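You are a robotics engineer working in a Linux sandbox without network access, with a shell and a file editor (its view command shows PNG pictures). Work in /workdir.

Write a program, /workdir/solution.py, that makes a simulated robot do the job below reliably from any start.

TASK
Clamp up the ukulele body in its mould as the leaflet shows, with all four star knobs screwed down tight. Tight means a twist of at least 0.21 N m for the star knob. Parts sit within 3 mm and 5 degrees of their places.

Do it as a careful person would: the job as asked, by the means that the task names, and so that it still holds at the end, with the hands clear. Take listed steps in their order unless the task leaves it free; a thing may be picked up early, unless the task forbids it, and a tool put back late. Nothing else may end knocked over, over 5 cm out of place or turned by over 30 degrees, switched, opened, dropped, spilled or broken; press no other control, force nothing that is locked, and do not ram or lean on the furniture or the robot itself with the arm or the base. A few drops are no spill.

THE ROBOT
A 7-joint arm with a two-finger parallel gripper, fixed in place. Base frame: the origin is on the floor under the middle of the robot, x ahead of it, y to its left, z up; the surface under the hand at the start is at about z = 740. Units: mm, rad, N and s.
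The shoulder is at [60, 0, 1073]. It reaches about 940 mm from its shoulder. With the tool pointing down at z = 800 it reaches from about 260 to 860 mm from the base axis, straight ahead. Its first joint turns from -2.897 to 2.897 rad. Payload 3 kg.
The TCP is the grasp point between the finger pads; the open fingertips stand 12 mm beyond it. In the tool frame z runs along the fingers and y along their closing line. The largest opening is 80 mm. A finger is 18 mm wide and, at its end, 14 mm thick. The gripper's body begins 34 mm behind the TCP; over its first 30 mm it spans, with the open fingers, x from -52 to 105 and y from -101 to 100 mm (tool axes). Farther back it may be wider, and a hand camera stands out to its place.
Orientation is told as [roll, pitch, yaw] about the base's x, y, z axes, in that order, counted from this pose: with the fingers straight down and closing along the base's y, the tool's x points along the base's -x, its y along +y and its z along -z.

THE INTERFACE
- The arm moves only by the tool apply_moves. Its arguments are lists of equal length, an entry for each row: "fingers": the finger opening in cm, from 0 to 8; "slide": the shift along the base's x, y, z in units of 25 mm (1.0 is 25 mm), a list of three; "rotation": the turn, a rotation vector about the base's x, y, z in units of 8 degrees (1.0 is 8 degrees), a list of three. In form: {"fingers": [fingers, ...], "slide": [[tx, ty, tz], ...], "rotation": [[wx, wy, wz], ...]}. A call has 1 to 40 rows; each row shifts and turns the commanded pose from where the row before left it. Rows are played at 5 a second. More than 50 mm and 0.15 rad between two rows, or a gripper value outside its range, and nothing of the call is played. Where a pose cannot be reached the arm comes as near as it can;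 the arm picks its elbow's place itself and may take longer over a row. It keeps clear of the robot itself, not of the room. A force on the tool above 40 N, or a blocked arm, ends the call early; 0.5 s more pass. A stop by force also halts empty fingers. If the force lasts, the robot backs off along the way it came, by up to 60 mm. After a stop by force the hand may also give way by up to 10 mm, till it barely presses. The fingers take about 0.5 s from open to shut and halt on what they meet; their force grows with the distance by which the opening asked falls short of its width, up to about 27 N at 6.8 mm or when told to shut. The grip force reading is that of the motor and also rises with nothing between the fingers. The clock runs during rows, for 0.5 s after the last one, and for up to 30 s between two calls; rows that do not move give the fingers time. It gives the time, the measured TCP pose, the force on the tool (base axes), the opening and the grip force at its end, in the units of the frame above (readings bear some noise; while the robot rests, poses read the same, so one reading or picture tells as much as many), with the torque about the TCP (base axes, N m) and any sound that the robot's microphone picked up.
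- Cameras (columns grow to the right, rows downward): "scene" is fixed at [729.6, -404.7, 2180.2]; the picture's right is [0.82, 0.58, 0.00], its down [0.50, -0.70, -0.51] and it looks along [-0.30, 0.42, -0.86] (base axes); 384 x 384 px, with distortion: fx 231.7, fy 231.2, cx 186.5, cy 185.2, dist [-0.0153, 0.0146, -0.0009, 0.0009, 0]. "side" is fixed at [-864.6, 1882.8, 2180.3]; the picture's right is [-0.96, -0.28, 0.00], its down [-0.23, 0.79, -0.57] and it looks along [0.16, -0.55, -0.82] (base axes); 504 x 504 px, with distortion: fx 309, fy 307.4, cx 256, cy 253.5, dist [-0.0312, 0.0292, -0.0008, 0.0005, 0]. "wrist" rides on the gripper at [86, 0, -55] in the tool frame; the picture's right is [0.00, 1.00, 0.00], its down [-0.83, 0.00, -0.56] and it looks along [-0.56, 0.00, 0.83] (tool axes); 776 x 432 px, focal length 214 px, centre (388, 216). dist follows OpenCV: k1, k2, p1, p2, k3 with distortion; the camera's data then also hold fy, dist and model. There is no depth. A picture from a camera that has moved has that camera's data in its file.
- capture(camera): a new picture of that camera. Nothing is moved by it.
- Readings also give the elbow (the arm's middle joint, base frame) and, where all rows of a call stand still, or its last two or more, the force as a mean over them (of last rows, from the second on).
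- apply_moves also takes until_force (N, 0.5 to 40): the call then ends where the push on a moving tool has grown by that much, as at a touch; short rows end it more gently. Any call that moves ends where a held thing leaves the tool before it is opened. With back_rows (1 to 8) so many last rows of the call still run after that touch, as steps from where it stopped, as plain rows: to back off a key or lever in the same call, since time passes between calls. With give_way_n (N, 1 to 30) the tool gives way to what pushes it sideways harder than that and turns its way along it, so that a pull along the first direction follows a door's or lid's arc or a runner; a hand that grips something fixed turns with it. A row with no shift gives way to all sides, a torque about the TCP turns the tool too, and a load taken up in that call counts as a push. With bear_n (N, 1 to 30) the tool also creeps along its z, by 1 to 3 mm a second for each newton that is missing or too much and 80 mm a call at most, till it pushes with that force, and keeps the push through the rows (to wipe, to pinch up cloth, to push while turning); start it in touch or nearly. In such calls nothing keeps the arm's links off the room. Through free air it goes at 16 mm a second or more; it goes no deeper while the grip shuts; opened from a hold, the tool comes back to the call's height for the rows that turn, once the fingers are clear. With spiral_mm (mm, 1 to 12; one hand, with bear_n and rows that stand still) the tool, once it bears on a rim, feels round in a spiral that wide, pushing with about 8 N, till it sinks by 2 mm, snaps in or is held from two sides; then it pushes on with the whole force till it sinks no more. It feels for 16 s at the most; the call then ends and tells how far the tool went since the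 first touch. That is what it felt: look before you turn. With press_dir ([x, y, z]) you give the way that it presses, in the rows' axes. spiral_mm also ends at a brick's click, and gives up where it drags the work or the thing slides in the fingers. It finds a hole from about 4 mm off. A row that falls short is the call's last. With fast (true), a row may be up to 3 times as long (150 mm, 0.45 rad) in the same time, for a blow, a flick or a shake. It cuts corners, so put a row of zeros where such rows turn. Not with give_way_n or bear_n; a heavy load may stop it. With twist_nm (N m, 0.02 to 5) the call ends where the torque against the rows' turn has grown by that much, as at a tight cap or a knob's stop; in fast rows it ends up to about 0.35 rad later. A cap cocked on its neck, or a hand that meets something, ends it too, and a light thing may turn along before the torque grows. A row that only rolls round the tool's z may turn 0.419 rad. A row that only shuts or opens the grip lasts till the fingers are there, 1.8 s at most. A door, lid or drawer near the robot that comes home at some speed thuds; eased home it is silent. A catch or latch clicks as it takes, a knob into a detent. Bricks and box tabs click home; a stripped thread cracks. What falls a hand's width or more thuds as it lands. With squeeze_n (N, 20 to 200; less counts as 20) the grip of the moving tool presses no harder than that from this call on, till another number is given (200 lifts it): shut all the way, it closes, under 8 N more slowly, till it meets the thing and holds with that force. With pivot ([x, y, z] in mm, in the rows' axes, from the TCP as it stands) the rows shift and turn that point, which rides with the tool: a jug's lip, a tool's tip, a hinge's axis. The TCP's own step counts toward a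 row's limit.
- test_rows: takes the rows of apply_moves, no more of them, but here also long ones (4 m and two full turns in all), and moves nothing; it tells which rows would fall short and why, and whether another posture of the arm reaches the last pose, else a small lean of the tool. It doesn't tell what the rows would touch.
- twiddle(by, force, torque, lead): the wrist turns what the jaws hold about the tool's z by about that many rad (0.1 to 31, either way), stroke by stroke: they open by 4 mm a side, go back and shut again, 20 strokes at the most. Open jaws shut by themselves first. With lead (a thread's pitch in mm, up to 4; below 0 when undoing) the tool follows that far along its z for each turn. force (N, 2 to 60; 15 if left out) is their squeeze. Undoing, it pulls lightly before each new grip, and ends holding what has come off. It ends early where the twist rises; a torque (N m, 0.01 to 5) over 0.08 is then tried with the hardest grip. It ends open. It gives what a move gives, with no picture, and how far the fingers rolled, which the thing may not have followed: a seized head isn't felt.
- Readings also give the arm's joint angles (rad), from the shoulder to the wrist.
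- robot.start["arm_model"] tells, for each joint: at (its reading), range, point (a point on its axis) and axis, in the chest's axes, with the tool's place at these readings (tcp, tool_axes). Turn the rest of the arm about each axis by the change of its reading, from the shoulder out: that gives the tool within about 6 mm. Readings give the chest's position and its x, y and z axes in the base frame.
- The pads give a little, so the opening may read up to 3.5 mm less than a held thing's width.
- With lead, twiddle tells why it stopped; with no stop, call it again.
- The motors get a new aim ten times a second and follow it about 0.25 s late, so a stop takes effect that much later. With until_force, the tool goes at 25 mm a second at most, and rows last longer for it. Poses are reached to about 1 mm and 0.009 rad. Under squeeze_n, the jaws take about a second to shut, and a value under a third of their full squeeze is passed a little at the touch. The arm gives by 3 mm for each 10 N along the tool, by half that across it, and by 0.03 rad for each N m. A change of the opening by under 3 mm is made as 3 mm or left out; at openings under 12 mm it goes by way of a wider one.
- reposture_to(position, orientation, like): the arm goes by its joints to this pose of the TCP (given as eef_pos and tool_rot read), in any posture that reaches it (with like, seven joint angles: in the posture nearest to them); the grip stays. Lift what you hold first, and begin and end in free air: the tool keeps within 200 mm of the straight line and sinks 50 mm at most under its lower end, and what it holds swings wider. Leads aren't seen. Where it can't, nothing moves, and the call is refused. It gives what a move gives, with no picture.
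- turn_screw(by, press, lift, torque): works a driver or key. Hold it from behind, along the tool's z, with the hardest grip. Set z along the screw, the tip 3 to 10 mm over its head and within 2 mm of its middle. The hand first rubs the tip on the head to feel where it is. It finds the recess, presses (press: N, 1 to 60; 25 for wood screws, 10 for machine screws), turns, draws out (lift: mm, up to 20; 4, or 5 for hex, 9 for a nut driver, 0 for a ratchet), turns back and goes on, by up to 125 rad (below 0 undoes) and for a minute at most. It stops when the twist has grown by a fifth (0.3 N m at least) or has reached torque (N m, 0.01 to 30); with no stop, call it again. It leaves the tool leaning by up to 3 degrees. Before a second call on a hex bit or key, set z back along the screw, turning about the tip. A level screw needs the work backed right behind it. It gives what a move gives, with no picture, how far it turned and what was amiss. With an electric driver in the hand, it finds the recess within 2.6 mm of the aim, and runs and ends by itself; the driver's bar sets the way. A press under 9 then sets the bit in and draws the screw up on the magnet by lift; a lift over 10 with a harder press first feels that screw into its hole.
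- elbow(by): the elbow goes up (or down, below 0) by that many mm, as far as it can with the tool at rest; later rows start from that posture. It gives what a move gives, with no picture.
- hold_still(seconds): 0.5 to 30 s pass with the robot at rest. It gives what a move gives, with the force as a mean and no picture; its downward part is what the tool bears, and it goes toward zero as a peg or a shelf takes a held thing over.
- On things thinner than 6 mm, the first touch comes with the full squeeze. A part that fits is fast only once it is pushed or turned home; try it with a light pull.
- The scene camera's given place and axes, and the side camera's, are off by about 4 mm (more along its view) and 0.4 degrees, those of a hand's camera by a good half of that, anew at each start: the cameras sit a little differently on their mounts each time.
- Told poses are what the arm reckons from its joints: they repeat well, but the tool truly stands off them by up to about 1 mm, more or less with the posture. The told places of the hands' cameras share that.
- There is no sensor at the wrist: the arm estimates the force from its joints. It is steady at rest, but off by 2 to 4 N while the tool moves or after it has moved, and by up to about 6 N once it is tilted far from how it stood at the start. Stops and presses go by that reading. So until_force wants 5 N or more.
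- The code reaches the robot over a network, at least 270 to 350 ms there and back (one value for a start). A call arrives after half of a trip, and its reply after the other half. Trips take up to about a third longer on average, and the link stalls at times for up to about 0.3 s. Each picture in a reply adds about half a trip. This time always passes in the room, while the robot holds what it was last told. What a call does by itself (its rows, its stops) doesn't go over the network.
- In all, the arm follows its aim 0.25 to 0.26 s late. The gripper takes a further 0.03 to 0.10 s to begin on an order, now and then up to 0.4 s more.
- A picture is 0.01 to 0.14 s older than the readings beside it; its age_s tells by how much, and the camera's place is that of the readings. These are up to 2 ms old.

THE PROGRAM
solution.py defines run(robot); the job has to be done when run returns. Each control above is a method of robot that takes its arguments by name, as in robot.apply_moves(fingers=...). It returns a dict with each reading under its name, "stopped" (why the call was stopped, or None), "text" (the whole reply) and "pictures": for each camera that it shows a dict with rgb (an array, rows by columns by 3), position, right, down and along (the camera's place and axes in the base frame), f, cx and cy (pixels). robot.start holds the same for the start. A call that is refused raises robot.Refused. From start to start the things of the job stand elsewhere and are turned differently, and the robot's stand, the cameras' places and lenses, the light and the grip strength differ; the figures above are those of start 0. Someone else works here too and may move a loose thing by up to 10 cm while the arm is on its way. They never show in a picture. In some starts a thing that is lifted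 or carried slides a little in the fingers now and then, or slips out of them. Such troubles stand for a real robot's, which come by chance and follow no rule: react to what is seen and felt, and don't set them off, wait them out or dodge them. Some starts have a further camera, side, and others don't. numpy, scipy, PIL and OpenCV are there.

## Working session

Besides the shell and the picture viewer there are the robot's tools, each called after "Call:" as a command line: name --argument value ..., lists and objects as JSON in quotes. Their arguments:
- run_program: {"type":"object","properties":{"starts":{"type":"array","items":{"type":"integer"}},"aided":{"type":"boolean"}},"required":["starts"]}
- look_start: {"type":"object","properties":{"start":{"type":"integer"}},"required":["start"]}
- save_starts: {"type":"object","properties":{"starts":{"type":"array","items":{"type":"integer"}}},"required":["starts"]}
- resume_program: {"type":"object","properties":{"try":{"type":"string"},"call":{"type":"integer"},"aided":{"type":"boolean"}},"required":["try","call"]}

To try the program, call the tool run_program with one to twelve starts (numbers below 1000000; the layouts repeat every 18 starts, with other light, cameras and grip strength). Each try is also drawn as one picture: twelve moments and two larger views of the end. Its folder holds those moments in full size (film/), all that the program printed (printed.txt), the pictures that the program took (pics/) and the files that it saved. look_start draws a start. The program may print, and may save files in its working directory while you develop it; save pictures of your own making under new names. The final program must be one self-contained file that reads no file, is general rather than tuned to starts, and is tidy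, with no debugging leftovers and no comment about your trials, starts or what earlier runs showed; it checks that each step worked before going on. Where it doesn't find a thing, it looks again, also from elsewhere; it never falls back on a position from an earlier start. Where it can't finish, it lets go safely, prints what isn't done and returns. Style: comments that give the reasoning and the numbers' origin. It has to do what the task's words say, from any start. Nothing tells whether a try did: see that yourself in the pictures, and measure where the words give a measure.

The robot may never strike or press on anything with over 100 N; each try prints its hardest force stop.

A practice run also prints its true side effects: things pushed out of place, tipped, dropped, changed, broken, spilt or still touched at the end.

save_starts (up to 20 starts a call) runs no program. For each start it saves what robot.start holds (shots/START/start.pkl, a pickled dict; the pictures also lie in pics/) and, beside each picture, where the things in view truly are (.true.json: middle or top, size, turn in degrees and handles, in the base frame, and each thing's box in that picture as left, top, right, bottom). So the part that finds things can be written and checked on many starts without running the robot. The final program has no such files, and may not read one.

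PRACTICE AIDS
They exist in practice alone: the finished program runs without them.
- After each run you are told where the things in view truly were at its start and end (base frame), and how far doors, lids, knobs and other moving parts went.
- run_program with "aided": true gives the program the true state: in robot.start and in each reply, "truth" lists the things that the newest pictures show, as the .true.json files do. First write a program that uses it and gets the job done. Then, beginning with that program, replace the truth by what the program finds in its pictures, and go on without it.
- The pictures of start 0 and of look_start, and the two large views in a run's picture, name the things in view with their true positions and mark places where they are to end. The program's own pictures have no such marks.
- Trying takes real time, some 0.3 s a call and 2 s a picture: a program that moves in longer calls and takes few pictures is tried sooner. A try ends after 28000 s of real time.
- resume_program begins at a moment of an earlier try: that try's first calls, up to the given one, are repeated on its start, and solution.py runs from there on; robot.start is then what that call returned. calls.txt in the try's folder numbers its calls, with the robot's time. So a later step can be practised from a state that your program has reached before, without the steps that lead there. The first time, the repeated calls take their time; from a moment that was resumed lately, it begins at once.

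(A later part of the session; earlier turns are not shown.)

```bash
cd /workdir; sed -n 188,256p runs/045_start126/log.txt | cut -c1-200
```

```text
[87 c393 1497s] == clamp bar 0.93 0.94 [-0.61  1.02 -0.61 -0.01 -0.04 -0.04] [-1.03  1.24 -1.45  1.75 -0.57 -0.02]
[87 c393 1498s] plan washer stops 0 cost 3.23 grip [0. 0. 9.] [0. 1. 0.] tilt [0. 0.]
[88 c396 1503s]   refit washer [ 0.41 -0.14  0.66  0.05 -0.01 -0.1 ] 0.92
[88 c399 1504s]   gripped 20.7 [-2.2 -0.9 -1.9] [ 0.11  0.21 -0.06 -0.05 -0.28 -0.14]
[89 c403 1512s]   held [-4.82  0.21  4.03] [ 0.53 -7.02 -0.04] 0.69 20.7
[89 c403 1512s]   mould [ 0.31 -0.24  0.19] [-0.04  0.03  0.04] 0.89
[90 c407 1520s]   held [ 1.27  0.12 -0.73] [-0.18 -0.27 -0.12] 0.79 20.7
[90 c407 1520s]   enter 0 None [-0.3  0.6  0.2] heights -2.6 -2.39 [-1.56  0.41 12.61  0.39 -0.16  0.2 ]
[90 c408 1523s]    STOP apply_moves stopped in row 3: the force on the tool changed by as much as was asked; the commanded pose now lies on the row's line, as far along as the tool got [526.9, 76.4, 8
[90 c408 1523s]   down stopped in row 3:  [-0.9  0.9 -1.7] [-0.88  0.21 11.2   0.39 -0.05  0.2 ]
[91 c414 1532s]   held [ 6.8  -0.1  -1.04] [ -0.49 -14.63  -0.22] 0.8 20.7
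[91 c414 1532s]   enter 1.0 None [-1.4 -0.1 -1.4] heights -3.21 2.55 [ -2.98  -0.3   14.8    0.39 -14.73   0.31]
[92 c420 1547s]   held [ 1.78 -0.06 -1.26] [-0.23 -0.36 -0.3 ] 0.82 20.7
[92 c420 1547s]   enter 1.5 None [-0.7  0.7 -1.3] heights -1.54 -1.2 [-0.93  0.14 13.73  0.57 -0.31  0.45]
[93 c426 1567s]   held [ 0.78 -0.08 -0.52] [-0.35  0.69 -0.3 ] 0.76 20.7
[93 c426 1567s]   enter 1.0 None [-2.5  0.1 -2.2] heights -2.75 -2.29 [ 0.01 -0.02 12.58  0.43  0.78  0.09]
[93 c427 1572s]   down None [-2.4  0.3 -0.3] [-0.07 -0.04  4.5   0.15 -0.3  -0.03]
[94 c431 1577s]   refit washer [-0.01 -0.11  0.07  0.   -0.    0.  ] 0.88
[94 c431 1577s]   refit washer [-0.28 -0.07 -3.34  0.28 -0.15  0.23] 0.89
[94 c431 1577s] == washer 0.88 0.89 [-0.01 -0.11  0.07  0.   -0.    0.  ] [-0.35 -0.11  1.15  0.43 -0.45  0.19]
[94 c431 1578s] plan washer stops 0 cost 6.02 grip [0. 0. 9.] [-0. -1. -0.] tilt [18. 18.]
[95 c434 1581s]   refit washer [ 0.64 -0.1   0.55  0.01 -0.02  0.02] 0.92
[95 c437 1584s]   gripped 19.6 [-0.7  1.5 -1.7] [ 0.98 -0.09  0.15  0.26  0.1   0.07]
[96 c441 1593s]   held [ 5.78  0.28 -1.61] [ 0.51 -0.28  0.37] 0.73 19.6
[96 c441 1593s]   mould [ 0.35 -0.02 -0.19] [0.02 0.02 0.01] 0.94
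[96 c443 1597s]    STOP apply_moves stopped in row 2: the force on the tool changed by as much as was asked; the commanded pose now lies on the row's line, as far along as the tool got [330.6, 76.7, 8
[97 c445 1600s]   held [-3.99  0.18  1.79] [0.52 9.84 0.02] 0.83 19.3
[97 c445 1600s]   enter 0 stopped in row 2:  [-2.   0.  -2.4] heights -0.53 3.42 [ 3.09  0.77 16.56 -0.66  9.71  0.15]
[98 c451 1614s]   held [ 0.35  0.07 -0.26] [0.08 0.31 0.01] 0.83 19.3
[98 c451 1614s]   enter 1.0 None [-1.2  0.3 -2.3] heights -2.9 -2.81 [-0.62 -0.47 12.25 -0.03  0.22  0.06]
[98 c452 1618s]    STOP apply_moves stopped in row 3: the force on the tool changed by as much as was asked; the commanded pose now lies on the row's line, as far along as the tool got [326.9, 75.7, 8
[98 c452 1618s]   down stopped in row 3:  [-1.7  0.1 -1.5] [ 0.28 -0.07  3.75 -0.03  0.22  0.06]
[99 c456 1625s]   refit washer [-0.08 -0.42  0.13  0.   -0.01 -0.  ] 0.85
[99 c456 1625s]   refit washer [-1.87 -0.4  -1.03  0.18  1.17  0.09] 0.84
[99 c456 1625s] == washer 0.85 0.84 [-0.08 -0.42  0.13  0.   -0.01 -0.  ] [-1.59 -0.47  2.71  0.15  1.39  0.15]
[99 c456 1626s] plan washer stops 0 cost 3.2 grip [0. 0. 9.] [0. 1. 0.] tilt [0. 0.]
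[100 c459 1629s]   refit washer [ 0.45 -0.36  0.53  0.05 -0.   -0.07] 0.92
[100 c462 1632s]   gripped 20.7 [ 0.3 -0.4 -0.5] [ 0.87  0.82 -0.03 -0.05 -0.11  0.01]
[101 c466 1639s]   held [0.48 0.54 0.11] [ 1.59 -0.49 -0.02] 0.86 20.7
[101 c466 1639s]   mould [-0.04  0.09  0.14] [-0.01 -0.02 -0.07] 0.9
[102 c470 1644s]   held [0.05 0.19 0.03] [ 0.68 -0.07  0.14] 0.82 20.7
[102 c470 1644s]   enter 0 None [-1.8 -0.6 -0.9] heights -4.27 -3.95 [ 0.14 -0.03 10.99 -0.54 -0.31 -0.19]
[102 c471 1645s]   down None [-2.  -1.2 -1.8] [-0.09 -0.16  2.1  -0.08 -0.14 -0.31]
[103 c475 1648s]   refit washer [-1.08 -0.37 -0.18  0.   -0.02 -0.  ] 0.81
[103 c475 1648s]   refit washer [-1.72 -0.26 -1.39  0.03 -0.73  0.17] 0.81
[103 c475 1648s] == washer 0.81 0.81 [-1.08 -0.37 -0.18  0.   -0.02 -0.  ] [-1.81 -0.42  0.71 -0.04 -0.88 -0.14]
[103 c475 1649s] plan washer stops 0 cost 6.1 grip [0. 0. 9.] [0. 1. 0.] tilt [18. 18.]
[104 c478 1652s]   refit washer [ 0.53 -0.    0.38  0.01 -0.01 -0.17] 0.92
[104 c481 1658s]   gripped 19.6 [-2.2 -0.5 -1.1] [ 0.08 -0.11 -0.28  0.03  0.16 -0.09]
[104 c482 1661s]   hop [ 0.78  0.73 -0.17  1.43  0.15  1.31  0.05] [-0.33 -0.32  0.17  2.91  0.    0.86 -0.18] 
[104 c484 1665s]   hopped [ 0.02 -0.   -0.03  0.   -0.01 -0.    0.  ] [-0.32 -0.33 -0.1   0.22 -0.07 -0.09]
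[105 c487 1669s]   held [ 6.13  0.21 -1.75] [ 0.03  3.59 -0.11] 0.76 19.1
[105 c487 1669s]   mould [-0.14  0.22  0.06] [ 0.03  0.06 -0.07] 0.94
[105 c489 1675s]    STOP apply_moves stopped in row 2: the force on the tool changed by as much as was asked; the commanded pose now lies on the row's line, as far along as the tool got [332.4, -54.2,
[106 c491 1679s]   held [-8.03 -0.03  5.62] [ 0.02 30.53  0.06] 0.63 19.6
[106 c491 1679s]   enter 0 stopped in row 2:  [-1.1 -0.1 -2.5] heights -9.43 2.05 [ 6.48 -0.72 11.35 -0.09 30.45  0.01]
[106 c493 1684s] TROUBLE the arm didn't get where it was sent 19.6 [-96.12 -76.05 860.2 ] ] | joints allow a turn about the tool's z of: [3.142, -2.443] | chest position: [-0.1, 0.1, 1072.9] | chest a
[106 c494 1687s] TROUBLE no clear way for the arm 19.3 [-94.72 -76.05 879.7 ] ] | joints allow a turn about the tool's z of: [3.142, -2.443] | chest position: [-0.1, 0.1, 1072.9] | chest axes: [[1.0, 
[106 c495 1689s]   hop [-1.23 -1.66  1.33  3.02  1.44  1.65 -1.1 ] [-0.95 -0.04  0.34  2.66  0.15  0.25 -0.23] 
[106 c497 1692s]   hopped [-0.    0.    0.01 -0.    0.01 -0.   -0.01] [ 0.01 -0.35  0.1   0.03 -0.13 -0.18]
[107 c500 1697s]   held [-12.13   0.03   9.74] [-1.17 39.75  0.87] 0.51 19.3
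[107 c502 1700s]   set down None [-3.  -2.6 -0.9] [ 0.41  0.05  0.36  0.01  0.28 -0.13]
[108 c506 1703s]   refit washer [ 1.41 -0.28 -0.13 -0.27 -0.62 -3.55] 0.59
[108 c506 1703s] hunt washer 0 [  20.01 -299.94  752.7 ]
[111 c515 1713s] guesses [('wash', 0.9), ('wash', 0.9), ('wash', 0.55), ('wash', 0.5), ('wash', 0.47), ('wash', 0.26), ('wash', 0.21)]
[111 c515 1713s] found washer 0.9 at [  20.7 -299.9  754.2] up [-0.  0.  1.] x [ 0.98  0.22 -0.  ]
[111 c515 1714s] ends []
[111 c515 1714s] TROUBLE can't get a grip on the washer 80.0 [  17.18 -294.31  879.2 ] 79, 2.351, 0.002, 0.794, 0.29] | elbow: [163.1, -95.8, 1368.1] | chest position: [-0.1, 0.1, 1072.9] | chest axes
[111 c515 1714s] hunt washer 0 [  20.74 -299.87  752.7 ]
```

```bash
cd /workdir; cat dev/f_plan.py
```

```text
# ----------------------------------------------------------------------------
# Planning how a part gets to its seat
# ----------------------------------------------------------------------------
def backed(tool, by):
    return shifted(tool, -by * tool[:3, 2])


def outstretched(lean):
    """The hand leaning by so many degrees to point along +x, camera up. The lower edge of its fingertips
    is then at x = -9, z = 12 in the tool's frame."""
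    return rot(Y * deg(-lean)) @ rot(Z * np.pi) @ DOWN


class Move:
    """Takes a part, seen as lying at `start`, with a grip and brings it to `end`."""

    def __init__(self, cost, grip, start, end):
        self.cost, self.grip, self.start, self.end = cost, grip, start, end


class Planner:
    """A part that lies badly is first set down in one of the `staged` poses and taken anew: leaning the
    hand one way to take it and the other way to set it down turns it over by up to a right angle."""
    HOVER = 50.0      # the hand closes in on a part from this far
    DROP = 2.5        # where the hand can't get lower, a part may be let go this far above a free spot

    def __init__(self, chain, space, part, seat, staged, balked):
        self.chain, self.space, self.part, self.seat, self.staged = chain, space, part, seat, functools.cache(staged)
        self.balked, self.known = balked, {}

    def slant_cost(self, tools):
        """Beyond 57 degrees, or 40 about its own x, the hand's body would be on the bench. Leaning out
        of the arm's plane takes much turning of the wrist."""
        down, rolled = -tools[..., 2, 2], np.abs(tools[..., 2, 1])
        aside = np.abs(np.sum(tools[..., :3, 2] * unit(np.cross(Z, tools[..., :3, 3] - self.chain.shoulder)), -1))
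        fine = (down > 0.54) & (rolled < 0.65) & (self.chain.slack(tools) > 2)
        return np.where(fine, 2 * (1 - down) + 2 * rolled + 0.5 * aside, np.inf)

    def room_cost(self, tool, opening):
        """Grows as the hand nears things and the joints their ends; infinite where it won't do, or has failed twice."""
        if sum(np.all(np.less(apart(tool, T), (4, 0.12))) for T in self.balked) > 1:
            return np.inf
        clear = self.space.hand_clear(tool, opening)
        q = self.chain.posture(tool) if clear > 0.8 else None
        if q is None or self.chain.posture(backed(tool, self.HOVER)) is None:
            return np.inf
        clear = min([clear, self.space.balls_clear(self.chain.balls(q)) - 5]
                    + [self.space.hand_clear(backed(tool, by), opening) for by in (12, 28, self.HOVER)])
        joints = (0.3 / max(q[3] - 0.3, 0.1) + 0.1 / self.chain.fold_left(q) + 0.2 / self.chain.roll_left(q)
                  + 0.5 * abs(q[4]))
        return 3 / clear + joints if clear > 0.8 else np.inf

    def easiest(self, poses, costs, tool, opening):
        """The cheapest of the first three poses of the part at which the hand can be with this grip."""
        found = []
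        if np.any(costs < np.inf):      # the bench alone rules out most poses, and is quickly tested
            costs = np.where(self.space.over_ground(poses @ tool, hand_boxes(opening)) > 0.8, costs, np.inf)
        for k in np.argsort(costs):
            if np.isinf(costs[k]) or len(found) == 3:
                break
            cost = costs[k] + self.room_cost(poses[k] @ tool, opening)
            found += [(cost, poses[k])] if cost < np.inf else []
        return min(found, key=lambda f: f[0], default=(np.inf, None))

    def resting(self, tool, opening):
        """Where to put the part down with the tool at this pose in its frame, or None."""
        ends = np.reshape([S @ self.part.twins for S in self.staged()], (-1, 4, 4))
        for drop in (self.DROP, 3 * self.DROP, 8 * self.DROP):
            poses = pose(drop * Z) @ ends
            costs = self.slant_cost(poses @ tool) + 3 * (np.abs(ends[:, 2, 2]) < 0.9)      # best upright
            end = self.easiest(poses, costs, tool, opening)[1]
            if end is not None:
                return raised(end, -drop)

    def arrivals(self, stops):
        """The grips and the end poses for the first move of a way with that many stops, the least cost
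        of each pair of them, and a store for the best end of each grip."""
        if stops not in self.known:
            grips, ends = self.part.grips, [(self.seat, 0.0)]
            if stops:
                onward = [(S, self.way(S, stops - 1, 2)) for S in self.staged()]
                grips, ends = self.part.holds, [(raised(S, self.DROP), move.cost) for S, move in onward if move]
            later = np.repeat([cost for _, cost in ends], len(self.part.twins))
            ends = np.reshape([S @ self.part.twins for S, _ in ends], (-1, 4, 4))
            self.known[stops] = grips, ends, np.array([self.slant_cost(ends @ grip.T) + later for grip in grips]), {}
        return self.known[stops]

    def way(self, T, stops, enough=10):
        """The first move of a way from T to the seat with that many stops, or None."""
        grips, ends, leaving, best = self.arrivals(stops)
        starts, found = T @ self.part.twins, []
        taking = self.slant_cost(starts @ np.array([grip.T for grip in grips])[:, None])
        least = [grip.cost for grip in grips] + taking.min(1) + leaving.min(1, initial=np.inf)
        for k in np.argsort(least)[:np.sum(least < np.inf)]:
            if k not in best:
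                best[k] = self.easiest(ends, leaving[k], grips[k].T, grips[k].after)
            more, end = best[k]
            if end is not None:
                cost, start = self.easiest(starts, taking[k], grips[k].T, grips[k].before)
                if start is not None:
                    end = raised(end, -self.DROP) if stops else end
                    found.append(Move(grips[k].cost + cost + more, grips[k], start, end))
            if len(found) == enough:
                break
        return min(found, key=lambda move: move.cost, default=None)

    def takeable(self, T):
        """Whether any proper grip gets at the part."""
        starts = T @ self.part.twins
        return any(self.easiest(starts, self.slant_cost(starts @ grip.T), grip.T, grip.before)[1] is not None
                   for grip in self.part.holds)

    def leaning(self, point):
        """The hand at a point, leaning out from the robot as it must far out or next to the leaflet."""
        bearing = np.arctan2(point[1], point[0] - self.chain.shoulder[0])
        leans = [rot(Z * bearing) @ rot(deg([aside, -out, 0])) for out in (0, 8, 15, 22, 30, 38, 46)
                 for aside in (0, -12, 12, -24, 24, -36, 36)]
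        return np.array([pose(point, lean @ rot(Z * deg(spin)) @ DOWN) for lean in leans for spin in range(0, 360, 10)])

    def askew_grip(self, T, cloud, tool):
        """What comes between the pads with the hand at `tool`, as a grip; None if too little does."""
        part, local = self.part, inv(T) @ tool
        # The pads have to meet two faces that the jaws can span, within the angle at which they hold by friction.
        size = part.high - part.low
        square = np.abs(local[:3, 1] @ part.twins[:, :3, :3]).max(0) * (size < 60)
        skew = np.arccos(min(1, square.max()))
        if skew > deg(35):
            return None
        x, y, z = carry(inv(tool), cloud).T
        passed, under = (np.abs(x) < 11) & (z < 14), (np.abs(x) < 8) & (np.abs(z - 3) < 8)
        # A pad that doesn't reach some way down its face would only push the part off.
        firm = y[under & (z < 7)]
        if not len(firm) or np.ptp(firm) < 0.88 * size[square.argmax()]:
            return None
        if z[passed].min() < -25 or np.ptp(y[passed]) > 68:      # too tall or too wide for the jaws
            return None
        cells = len(np.unique(np.round(x[under] / 3) + 10 * np.round(z[under] / 3)))      # 36 fill a pad
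        at = local[:3, 3] + local[:3, 1] * (y[passed].min() + y[passed].max()) / 2
        # The wider the whole part is along the closing line, the more it swings as the pads square it up.
        cost = 40 / cells + 4 * skew + (np.linalg.norm(at - part.middle) + np.ptp(y)) / 20
        return Grip(at, local[:3, 1], np.ptp(y[passed]), local[:3, 2], cost, True) if cells > 7 else None

    def wrenches(self, T):
        """Grips for a long brick that lies crosswise and far out. The hand leans outwards and goes round it
        at a slant, and the jaws turn it square to them as they shut."""
        size, up, grips = self.part.high - self.part.low, T[2, :3].round(), []
        if size[0] < 90 or not self.part.faces or np.abs(T[2, 1:3]).max() < 0.995:
            return []
        top, width = pose(up * size / 2, np.c_[X, np.cross(up, X), up]), np.abs(np.cross(up, X)) @ size
        slants = [way * deg(angle) for way in (1, -1) for angle in range(25, 56, 5)]
        for end, along, slant, lean, under in itertools.product((0, np.pi), range(-18, 19, 6), slants, (30, 38, 46),
                                                                (5, 8, 12)):
            # At the level of the part's top, a leaning finger is 2 to 2.6 times as broad as it reaches under it.
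            opening = (width + 2.6 * under * abs(np.sin(slant))) / np.cos(slant) + 8
            if opening < 80 and abs(along) + abs(np.sin(slant)) * opening / 2 + under < size[0] / 2:
                hand = pose(-under * Z, outstretched(lean)) @ pose((9, 0, -12))
                square = top @ flat(along, 0, 0, end) @ hand
                grip = Grip(square[:3, 3], square[:3, 1], width, square[:3, 2], 16 / under + abs(slant))
                grip.T, grip.before = top @ flat(along, 0, 0, end + slant) @ hand, opening
                grips.append(grip)
        return grips

    def slides(self, start, end, clear):
        """Whether the part has room to slide or turn from one pose to another."""
        return all(self.space.thing_clear(self.part, raised(P, 6)) > clear for P in between(start, end, 20)[::-1])

    def gets_at(self, T, grips):
        """Those of the grips that the hand can make on the part."""
        tools = T @ np.reshape([grip.T for grip in grips], (-1, 4, 4))
        return [grip for grip, tool, cost in zip(grips, tools, self.slant_cost(tools))
                if cost < np.inf and self.room_cost(tool, grip.before) < np.inf and self.slides(T, tool @ grip.held, 1)]

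    def anyhow(self, T):
        """A move that fetches a part which no proper grip gets at, or None."""
        part, grips = self.part, self.gets_at(T, self.wrenches(T))
        cloud = carry(T, np.vstack([prism.skin(2.5) for prism in part.shape]))
        along = np.arange(-36, 37, 12)
        along = along[np.abs(along) < part.radius - 12, None] * np.eye(3)[np.argmax(part.high - part.low)]
        for point, back in itertools.product(carry(T, part.middle + along), (0, 6, 12, 20)):
            tools = self.leaning(point)
            tools[:, :3, 3] -= back * tools[:, :3, 2]
            tools[:, 2, 3] += np.maximum(0, 2 - self.space.over_ground(tools, hand_boxes(40)))
            grips += [self.askew_grip(T, cloud, tool) for tool in tools[self.slant_cost(tools) < np.inf]]
        options, found = [(grip.cost + self.slant_cost(T @ grip.T), grip) for grip in grips if grip], []
        for cost, grip in sorted(options, key=lambda option: option[0]):
            cost += self.room_cost(T @ grip.T, grip.before) if cost < np.inf else 0
            end = self.resting(inv(grip.held), grip.after) if cost < np.inf else None
            found += [Move(cost, grip, T, end)] if end is not None else []
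            if len(found) == 25:
                break
        return min(found, key=lambda move: move.cost, default=None)

    def presses(self, T):
        """Grips that don't close. The hand leans outwards and a little aside: one fingertip hangs behind the
        part's end to push it, and the other bears on its top to steer it. Yields each with those two points."""
        part, points = self.part, carry(T, self.part.skin)
        top = np.r_[part.centre(T)[:2], points[:, 2].max()]
        bearing, under = np.arctan2(top[1], top[0] - self.chain.shoulder[0]), min(7, np.ptp(points[:, 2]) / 2)
        choices = itertools.product((66, 46, 26, 16), (1, -1), (0, -3, -6), range(-20, 21, 4), (34, 42))
        for opening, way, outwards, aside, lean in choices:
            level = flat(*top, bearing + deg(aside)) @ pose(outwards * X)
            x, y, _ = carry(inv(level), points).T
            ahead, back = way * level[:3, 1], np.min(way * y[np.abs(x) < 8], initial=0)
            heel = level[:3, 3] + (back - 3) * ahead - under * Z
            R = level[:3, :3] @ rot(X * way * np.arcsin(under / opening)) @ outstretched(lean)
            tool = pose(heel - R @ [-9, way * opening / 2, 12], R)
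            toe = carry(tool, (-9, -way * opening / 2, 12))
            depths = part.shape[0].depths(carry(inv(T), [heel + 9 * ahead, toe - 3 * Z]))
            if np.sum(depths > 2.5) == 2 and self.room_cost(tool, opening) < np.inf:
                local = inv(T) @ tool
                yield Grip(local[:3, 3], local[:3, 1], opening, local[:3, 2]), np.array([heel, toe])

    def dragging(self, T):
        """For a part too far out for any grip: a move that slides it to where many get at it, or None."""
        part, chain, shifts = self.part, self.chain, range(-98, 99, 7)
        steps = np.array([(x, y, 0, 0, 0, deg(turn)) for x in shifts for y in shifts for turn in range(-40, 41, 10)])
        aims, grips = np.array([nudged(T, step) for step in steps]), part.holds + self.wrenches(T)

        @functools.cache
        def ease(k):
            """How many grips get at the part afterwards, if its way is free. It turns half as far as the hand."""
            end = nudged(T, steps[k] * [1, 1, 1, 1, 1, 0.5])
            return len(self.gets_at(end, grips)) if self.slides(T, end, 3) else 0

        def follows(k, grip):
            """Whether the arm can follow from the posture that it begins in."""
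            q = chain.posture(T @ grip.T)
            for P in between(T, aims[k], 20):
                q = chain.solve(P @ grip.T, q)
                if q is None or chain.roll_left(q) < 0.1 or self.space.hand_clear(P @ grip.T, grip.width) < 5:
                    return False
            return True

        options = []
        for grip, tips in self.presses(T):
            # It follows only while both fingertips go mostly ahead: the better, the further apart they are
            # and the shorter the way is.
            ways = np.array([(aims @ np.r_[carry(inv(T), tip), 1])[:, :3] - tip for tip in tips])
            ahead = np.min(unit(ways) @ unit(tips[1] - tips[0]), 0)
            slack = np.minimum(chain.slack(aims @ grip.T), chain.slack(T @ grip.T))
            score = np.minimum(slack, 10) + 20 * ahead + (grip.width - np.linalg.norm(steps, axis=1)) / 4
            options += [(score[k] + 10 * np.log(ease(k)), k, grip)
                        for k in np.flatnonzero((slack > 3) & (ahead > 0.75)) if ease(k)]
        say('ends', sorted({(ease(k), *(steps[k] * DEG)[[0, 1, 5]].round().tolist()) for _, k, _ in options})[::-1][:25])  #DBG
        for score, k, grip in sorted(options, key=lambda option: -option[0]):
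            if follows(k, grip):
                say('drag', score, steps[k] * DEG, ease(k), ease.cache_info(), grip.width, grip.T[:3, 3], chain.slack(np.array([T, aims[k]]) @ grip.T), np.degrees(np.arccos(-(T @ grip.T)[2, 2])))  #DBG
                return Move(-score, grip, T, aims[k])
```

```bash
cd /workdir; n=$(grep -n "plan washer" runs/045_start142/log.txt | head -1 | cut -d: -f1); sed -n "$n,\$p" runs/045_start142/log.txt | cut -c1-170 | head -75
```

```text
[68 c296 1006s] plan washer stops 0 cost 3.22 grip [0. 0. 9.] [0. 1. 0.] tilt [0. 0.]
[69 c299 1012s]   refit washer [-0.91  0.19  0.24  0.01 -0.    0.17] 0.92
[69 c302 1014s]   gripped 20.0 [-0.1 -0.6 -0.3] [ 0.38  0.22  0.26  0.19 -0.11  0.1 ]
[70 c306 1023s]   held [-0.15  0.38 -0.01] [ 0.85 -1.6  -0.05] 0.8 20.0
[70 c306 1024s]   mould [ 0.04  0.37 -0.29] [ 0.02  0.03 -0.02] 0.95
[71 c310 1029s]   held [-0.08  0.18  0.07] [ 0.18  0.69 -0.09] 0.78 20.0
[71 c310 1029s]   enter 0 None [-0.2 -0.7 -1.2] heights -4.15 -3.72 [-0.1   0.53 11.16 -0.47  0.65  0.15]
[71 c311 1030s]   down None [-0.6 -1.4 -1.5] [ 0.45 -0.44  2.47 -0.25 -0.32  0.14]
[72 c315 1033s]   refit washer [-0.51 -0.84 -0.07  0.   -0.01  0.  ] 0.89
[72 c315 1033s]   refit washer [-1.62 -0.46 -1.71  0.14  0.27  0.14] 0.89
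[72 c315 1033s] == washer 0.89 0.89 [-0.51 -0.84 -0.07  0.   -0.01  0.  ] [-1.17 -0.9   0.76 -0.1  -0.06  0.27]
[72 c315 1035s] plan washer stops 0 cost 3.86 grip [0. 0. 9.] [0. 1. 0.] tilt [0. 0.]
[73 c318 1039s]   refit washer [-0.75  0.16  0.03  0.01 -0.    0.06] 0.92
[73 c321 1041s]   gripped 20.0 [-0.5 -1.8 -1. ] [ 0.32 -0.18  0.47 -0.06  0.03 -0.19]
[74 c325 1051s]   held [ 0.26  0.16 -0.4 ] [-0.37 -0.7  -0.04] 0.86 20.0
[74 c325 1051s]   mould [-0.06 -0.13  0.  ] [-0.03 -0.1  -0.  ] 0.96
[75 c329 1055s]   held [ 0.19  0.01 -0.16] [-0.36 -0.44  0.07] 0.85 20.0
[75 c329 1055s]   enter 0 None [-1.2 -1.3 -1.4] heights -4.55 -4.3 [-0.18  0.12 10.67  0.14 -0.52  0.07]
[75 c330 1057s]   down None [-1.7 -0.5 -0.7] [ 0.04 -0.39  2.28  0.08  0.05  0.07]
[76 c334 1066s]   refit washer [ 0.09 -0.01  0.09 -0.   -0.01  0.  ] 0.88
[76 c334 1066s]   refit washer [-0.61  0.4  -1.25 -0.16 -0.2   0.22] 0.86
[76 c334 1066s] == washer 0.88 0.86 [ 0.09 -0.01  0.09 -0.   -0.01  0.  ] [-0.58  0.01  1.03 -0.08 -0.15  0.29]
[76 c334 1068s] plan washer stops 0 cost 3.24 grip [0. 0. 9.] [-0. -1. -0.] tilt [0. 0.]
[77 c337 1072s]   refit washer [-0.71  0.3   0.08  0.01  0.    0.04] 0.92
[77 c340 1075s]   gripped 20.0 [-0.6 -1.7 -0.6] [-0.21  0.26 -0.38  0.09  0.4  -0.11]
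[78 c344 1086s]   held [-0.01  0.28 -0.34] [ 0.35 -0.44  0.08] 0.86 20.5
[78 c344 1086s]   mould [0.04 0.25 0.08] [0.07 0.01 0.04] 0.95
[79 c348 1093s]   held [-0.01  0.17  0.03] [ 0.21 -0.12 -0.05] 0.85 20.5
[79 c348 1093s]   enter 0 None [ 2.1 -1.4 -0.8] heights -4.09 -3.83 [ 0.28  0.46 11.14 -0.39 -0.28 -0.09]
[79 c349 1096s]   down None [-0.4 -1.3 -0.4] [ 0.05  0.13  2.14  0.07 -0.05 -0.09]
[80 c353 1100s]   refit washer [-0.82 -0.2  -0.2   0.   -0.01 -0.  ] 0.89
[80 c353 1101s]   refit washer [-1.1  -0.33 -2.1   0.09 -0.35 -0.05] 0.89
[80 c353 1101s] == washer 0.89 0.89 [-0.82 -0.2  -0.2   0.   -0.01 -0.  ] [-1.05 -0.2   0.05  0.15 -0.4  -0.15]
[80 c353 1102s] plan washer stops 0 cost 5.21 grip [0. 0. 9.] [-0. -1. -0.] tilt [0. 0.]
[81 c356 1107s]   refit washer [-0.73  0.19  0.03  0.01  0.    0.03] 0.92
[81 c359 1109s]   gripped 20.0 [-1.4 -0.1 -0.5] [ 0.11 -0.26  0.37 -0.24 -0.07 -0.05]
[81 c361 1116s]    STOP apply_moves stopped in row 14: the held thing left the tool; the commanded pose is now the measured one [487.8, 198.4, 891.0] [-0.4, 0.2, -1.6]
[81 c361 1116s]    SOUND heard: thud
[81 c361 1116s] TROUBLE a part slipped from the fingers 0.0 [  9.88 127.88 891.  ] 0, -0.0001], [0.0, 1.0, -0.0001], [0.0001, 0.0001, 1.0]] | heard: thud | stopped in row
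[81 c361 1116s] hunt washer 0 [  9.94 128.03 798.2 ]
[84 c370 1130s] guesses [('wash', 0.92), ('wash', 0.58), ('wash', 0.4), ('wash', 0.36), ('wash', 0.33), ('wash', 0.31), ('wash', 0.05)]
[84 c370 1130s] found washer 0.92 at [ 25.9 162.8 754.2] up [-0. -0.  1.] x [ 1.  0. -0.]
[84 c370 1133s] ends []
[84 c370 1133s] TROUBLE can't get a grip on the washer 80.0 [  3.88 126.59 918.6 ] 138, 2.375, 0.127, 0.862, 0.482] | elbow: [160.0, 39.0, 1382.0] | chest position: [0.1,
[84 c370 1133s] hunt washer 0 [ 25.92 162.85 798.2 ]
[87 c379 1148s] guesses [('wash', 0.95), ('wash', 0.95), ('wash', 0.49), ('wash', 0.47), ('wash', 0.38), ('wash', 0.33), ('wash', 0.26)]
[87 c379 1148s] found washer 0.95 at [ 26.2 163.3 754.2] up [-0. -0.  1.] x [ 1.  0. -0.]
[87 c379 1151s] ends []
[87 c379 1151s] TROUBLE can't get a grip on the washer 80.0 [ 19.   159.58 918.7 ] .188, 2.26, 0.033, 0.916, 0.262] | elbow: [180.9, 50.9, 1372.1] | chest position: [0.1,
[87 c379 1151s] hunt washer 0 [ 26.19 163.3  798.2 ]
[90 c388 1167s] guesses [('wash', 0.9), ('wash', 0.9), ('wash', 0.6), ('wash', 0.53), ('wash', 0.25), ('wash', 0.25), ('wash', 0.22)]
[90 c388 1167s] found washer 0.9 at [ 26.3 163.3 754.2] up [-0.  0.  1.] x [ 1.    0.01 -0.  ]
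[90 c388 1170s] ends []
[90 c388 1170s] TROUBLE can't get a grip on the washer 80.0 [ 18.7  164.18 919.2 ] .171, 2.304, 0.171, 0.84, 0.744] | elbow: [175.0, 48.0, 1375.0] | chest position: [0.1,
[90 c388 1170s] hunt washer 0 [ 26.29 163.31 798.2 ]
[93 c397 1187s] guesses [('wash', 0.95), ('wash', 0.95), ('wash', 0.59), ('wash', 0.58), ('wash', 0.19), ('wash', 0.19), ('wash', 0.1)]
[93 c397 1187s] found washer 0.95 at [ 26.1 163.4 754.2] up [-0. -0.  1.] x [ 1.   -0.02 -0.  ]
[93 c397 1189s] ends []
[93 c397 1189s] TROUBLE can't get a grip on the washer 80.0 [ 20.1  162.38 918.4 ] 199, 2.274, 0.099, 0.883, 0.504] | elbow: [179.8, 49.0, 1372.8] | chest position: [0.1,
[93 c397 1189s] hunt washer 0 [ 26.08 163.35 798.2 ]
[96 c406 1204s] guesses [('wash', 0.95), ('wash', 0.95), ('wash', 0.53), ('wash', 0.48), ('wash', 0.34), ('wash', 0.3), ('wash', 0.22)]
[96 c406 1204s] found washer 0.95 at [ 26.1 163.1 754.2] up [-0.  0.  1.] x [ 1.   -0.03 -0.  ]
[96 c406 1207s] ends []
[96 c406 1207s] TROUBLE can't get a grip on the washer 80.0 [ 19.8  159.78 918.7 ] 227, 2.257, 0.021, 0.918, 0.274] | elbow: [183.0, 50.1, 1371.1] | chest position: [0.1,
[96 c406 1207s] hunt washer 0 [ 26.13 163.13 798.2 ]
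[99 c415 1223s] guesses [('wash', 0.95), ('wash', 0.95), ('wash', 0.59), ('wash', 0.58), ('wash', 0.46), ('wash', 0.4), ('wash', 0.27)]
[99 c415 1223s] found washer 0.95 at [ 26.3 163.2 754.2] up [-0.  0.  1.] x [ 1.   -0.03 -0.  ]
[99 c415 1225s] ends []
[99 c415 1225s] TROUBLE can't get a grip on the washer 80.0 [ 19.4  163.78 918.4 ] .202, 2.304, 0.168, 0.836, 0.75] | elbow: [175.9, 47.2, 1374.7] | chest position: [0.1,
[99 c415 1225s] hunt washer 0 [ 26.32 163.23 798.2 ]
[102 c424 1242s] guesses [('wash', 0.95), ('wash', 0.95), ('wash', 0.58), ('wash', 0.51), ('wash', 0.34), ('wash', 0.26), ('wash', 0.21)]
[102 c424 1242s] found washer 0.95 at [ 26.1 163.4 754.2] up [-0. -0.  1.] x [ 1.   -0.03 -0.  ]
[102 c424 1246s] ends []
[102 c424 1246s] TROUBLE can't get a grip on the washer 80.0 [ 20.3  162.48 918.8 ] .227, 2.272, 0.093, 0.887, 0.51] | elbow: [180.9, 48.0, 1372.0] | chest position: [0.1
[102 c424 1246s] hunt washer 0 [ 26.11 163.39 798.2 ]
```

```bash
cd /workdir; cat dev/c_parts.py
```

```text
# ----------------------------------------------------------------------------
# The kit, as measured from pictures. The mould's frame has its origin under the
# mould's middle at floor level, y towards TAIL and x towards the clamp bars.
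# A part's own origin is its middle; sides and soundboard share the cavity's x, y.
# ----------------------------------------------------------------------------
BENCH, BOARD, FLOOR, RIM = 740.0, 752.7, 762.4, 798.2      # tops of bench, workboard, cavity floor, mould
PIN_TOP, RIM_PIN_TOP, STUD_TOP = 776.4, 823.0, 846.0
THREAD, PITCH = 5.7, 1.0      # a knob slips down its M6 stud to this height above its seat
SIDE_TOP = FLOOR + 50
BAR_TOP = SIDE_TOP + 2.5 + 16
LEDGES = np.array([FLOOR, RIM, SIDE_TOP + 2.5, BAR_TOP])      # where a thing may come to lie in or on the mould
BOARD_X, BOARD_Y = (-138.0, 232.0), 460.0
STUDS = [(x, y) for y in (56.0, -74.0) for x in (103.0, -103.0)]
NECK_PIN, TAIL_PIN, WAIST_PINS, RIM_PINS = -100.1, 104.1, -26.4, 134.0
# Half of the cavity's outline, from neck to tail.
CAVITY_POINTS = [(0, -117.2), (19.9, -116.4), (39.6, -111.5), (52.9, -102.9), (60.3, -89.9), (62.2, -77),
                 (60.3, -61.2), (54.4, -44.3), (51.1, -25), (54.7, -8.3), (64.7, 8), (76.3, 26.8), (83.2, 44.6),
                 (84.7, 60), (81.9, 78), (72.3, 95.4), (57.3, 107.3), (39.8, 113.6), (20, 116.6), (0, 117.2)]
POCKETS = [(50.6, -80.0), (43.2, -8.0), (73.3, 55.0)]      # inner end (x) and middle (y) of each


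def body_outline(outwards=0.0, n=48):
    """The cavity's outline moved outwards; points 0 to n are its +x half."""
    half = np.array(CAVITY_POINTS, float)
    loop = np.vstack([half, half[-2::-1] * [-1, 1]])
    t = np.r_[0, np.cumsum(np.linalg.norm(np.diff(loop, axis=0), axis=1))]
    spline, s = CubicSpline(t, loop, bc_type="periodic"), np.linspace(0, t[-1], 2 * n, endpoint=False)
    return spline(s) + outwards * unit(spline(s, 1))[:, ::-1] * [1, -1]


def mould_shape():
    cavity = body_outline()
    shape = [Prism(rectangle(-118, 118, -152, 152), BOARD, RIM, holes=[cavity], lines="t"),
             Prism(cavity, BOARD, FLOOR, lines="")]
    shape += [Prism(circle(x, y, 6, 8), RIM, STUD_TOP, lines="u") for x, y in STUDS]
    shape += [Prism(circle(0, y, 6, 8), RIM, RIM_PIN_TOP, lines="") for y in (-RIM_PINS, RIM_PINS)]
    pins = [(0, NECK_PIN), (0, TAIL_PIN), (25, WAIST_PINS), (-25, WAIST_PINS)]
    return shape + [Prism(circle(x, y, 4, 8), FLOOR, PIN_TOP, lines="") for x, y in pins]


def side_shape(hand):
    """A bent side for the +x (hand 1) or -x (hand -1) half: 2.4 thick, 0.5 inside the cavity."""
    outer, inner = body_outline(-0.5)[:49], body_outline(-2.9)[:49]
    outer[[0, -1], 0] = inner[[0, -1], 0] = 0.5
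    shape = [Prism(np.vstack([outer, inner[::-1]]) * [hand, 1], -25, 25)]
    for x, y in POCKETS:
        for y0, y1, top in ((y - 7.5, y - 4, 23.9), (y + 4, y + 7.5, 23.9), (y - 4, y + 4, 14.4)):
            wall = np.interp([y0, y1], inner[:, 1], inner[:, 0]) + 0.5
            outline = np.array([[x, y0], [wall[0], y0], [wall[1], y1], [x, y1]])
            shape.append(Prism(outline * [hand, 1], 8.2, top, lines="t" if top > 20 else ""))
    return shape


def soundboard_shape():
    half = body_outline(1.2)[:49]
    half = half[half[:, 0] > 15]
    half = np.vstack([[12, -145], [12, -118.1], half, [12, 118.1], [12, 145]])
    holes = [circle(0, -44, 44, 28), circle(0, RIM_PINS, 6.6, 12), circle(0, -RIM_PINS, 6.6, 12)]
    return [Prism(np.vstack([half, half[::-1] * [-1, 1]]), -1.25, 1.25, holes=holes, lines="t")]


MOULD = mould_shape()
WORKBOARD = [box(*BOARD_X, -BOARD_Y, BOARD_Y, BENCH, BOARD)]
SOUNDBOARD = soundboard_shape()
BAR = [brick(234, 24, 16, holes=[circle(-103, 0, 7.8, 12), circle(103, 0, 7.8, 12)])]
WASHER = [Prism(circle(0, 0, 22, 24), -1.5, 1.5, holes=[circle(0, 0, 6.6, 12)], lines="t")]

NECK_BLOCK = [brick(43.6, 21.7, 49, holes=[circle(0, 0, 6.6, 12)])]
TAIL_BLOCK = [brick(35.8, 14, 49, holes=[circle(0, 0, 6.4, 12)])]
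SPREADER = [brick(95.6, 18.6, 24, holes=[circle(x, 0, 7, 12) for x in (-25, 25)])]
LOBES = 13.6 + 1.6 * np.cos(np.arange(36) * np.pi / 3)      # six lobes, one of them on the x axis
KNOB = [Prism(circle(0, 0, 2, 36) * LOBES[:, None], -2, 9.5, holes=[circle(0, 0, 6.2, 12)]),
        Prism(circle(0, 0, 15.2), -9.5, -2, holes=[circle(0, 0, 6.2, 12)], lines="bu")]

# The hand, in the tool's frame. Its shadow is drawn a little large, to mask it in pictures.
HAND_SHADOW_FRAME = pose(R=np.c_[Y, Z, X])


def hand_shadow(opening):
    finger = np.array([[-1, 13], [15.5, 13], [16, -6], [30, -26], [32, -60], [4, -60], [4, -28], [8, -22],
                       [6, -10], [-1, -10]]) + [opening / 2, 0]
    return [Prism(finger, -10.5, 10.5), Prism(finger * [-1, 1], -10.5, 10.5), box(-104, 104, -100, -34, -22, 22)]


# The workboard has fixed rests for bars, braces, soundboard and washers. Those of the soundboard
# are drawn 1.5 low, because a fingertip has to come right down to one of them.
BAR_HOMES = [flat(x, 0, 786.7, np.pi / 2) for x in (157, 209)]
WASHER_HOMES = [flat(-58 + 70 * k, 382, 764.2) for k in range(4)]
RESTS = ([box(x - 17, x + 17, y - 8, y + 8, BOARD, 778.7, lines="t") for x in (157, 209) for y in (-70, 70)]
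         + [box(x - 4, x + 4, -440, -416, BOARD, 760.8, lines="t") for x in (-81, 15, 112.5, 181.5)]
         + [box(135, 159, y - 4, y + 4, BOARD, 760.8, lines="t") for y in (-375, -315)]
         + [box(x - 5, x + 5, 233, 303, BOARD, 765.1, lines="t") for x in (-38, 62)]
         + [Prism(circle(*T[:2, 3], 10), BOARD, 762.7, lines="t") for T in WASHER_HOMES])

# The leaflet is an A3 card that leans back at 62 degrees on a prop. It is a prism on its side:
# LEAFLET_FRAME takes it to a level frame under the middle of its foot, x towards its back.
LEAFLET = [Prism([[0, 2.5], [1, 2], [140, 264], [139, 264.5]], -210, 210),
           Prism([[2, 2], [190, 0], [140, 262]], -209, 209, lines="")]
LEAFLET_FRAME = pose(R=np.c_[X, Z, -Y])
```

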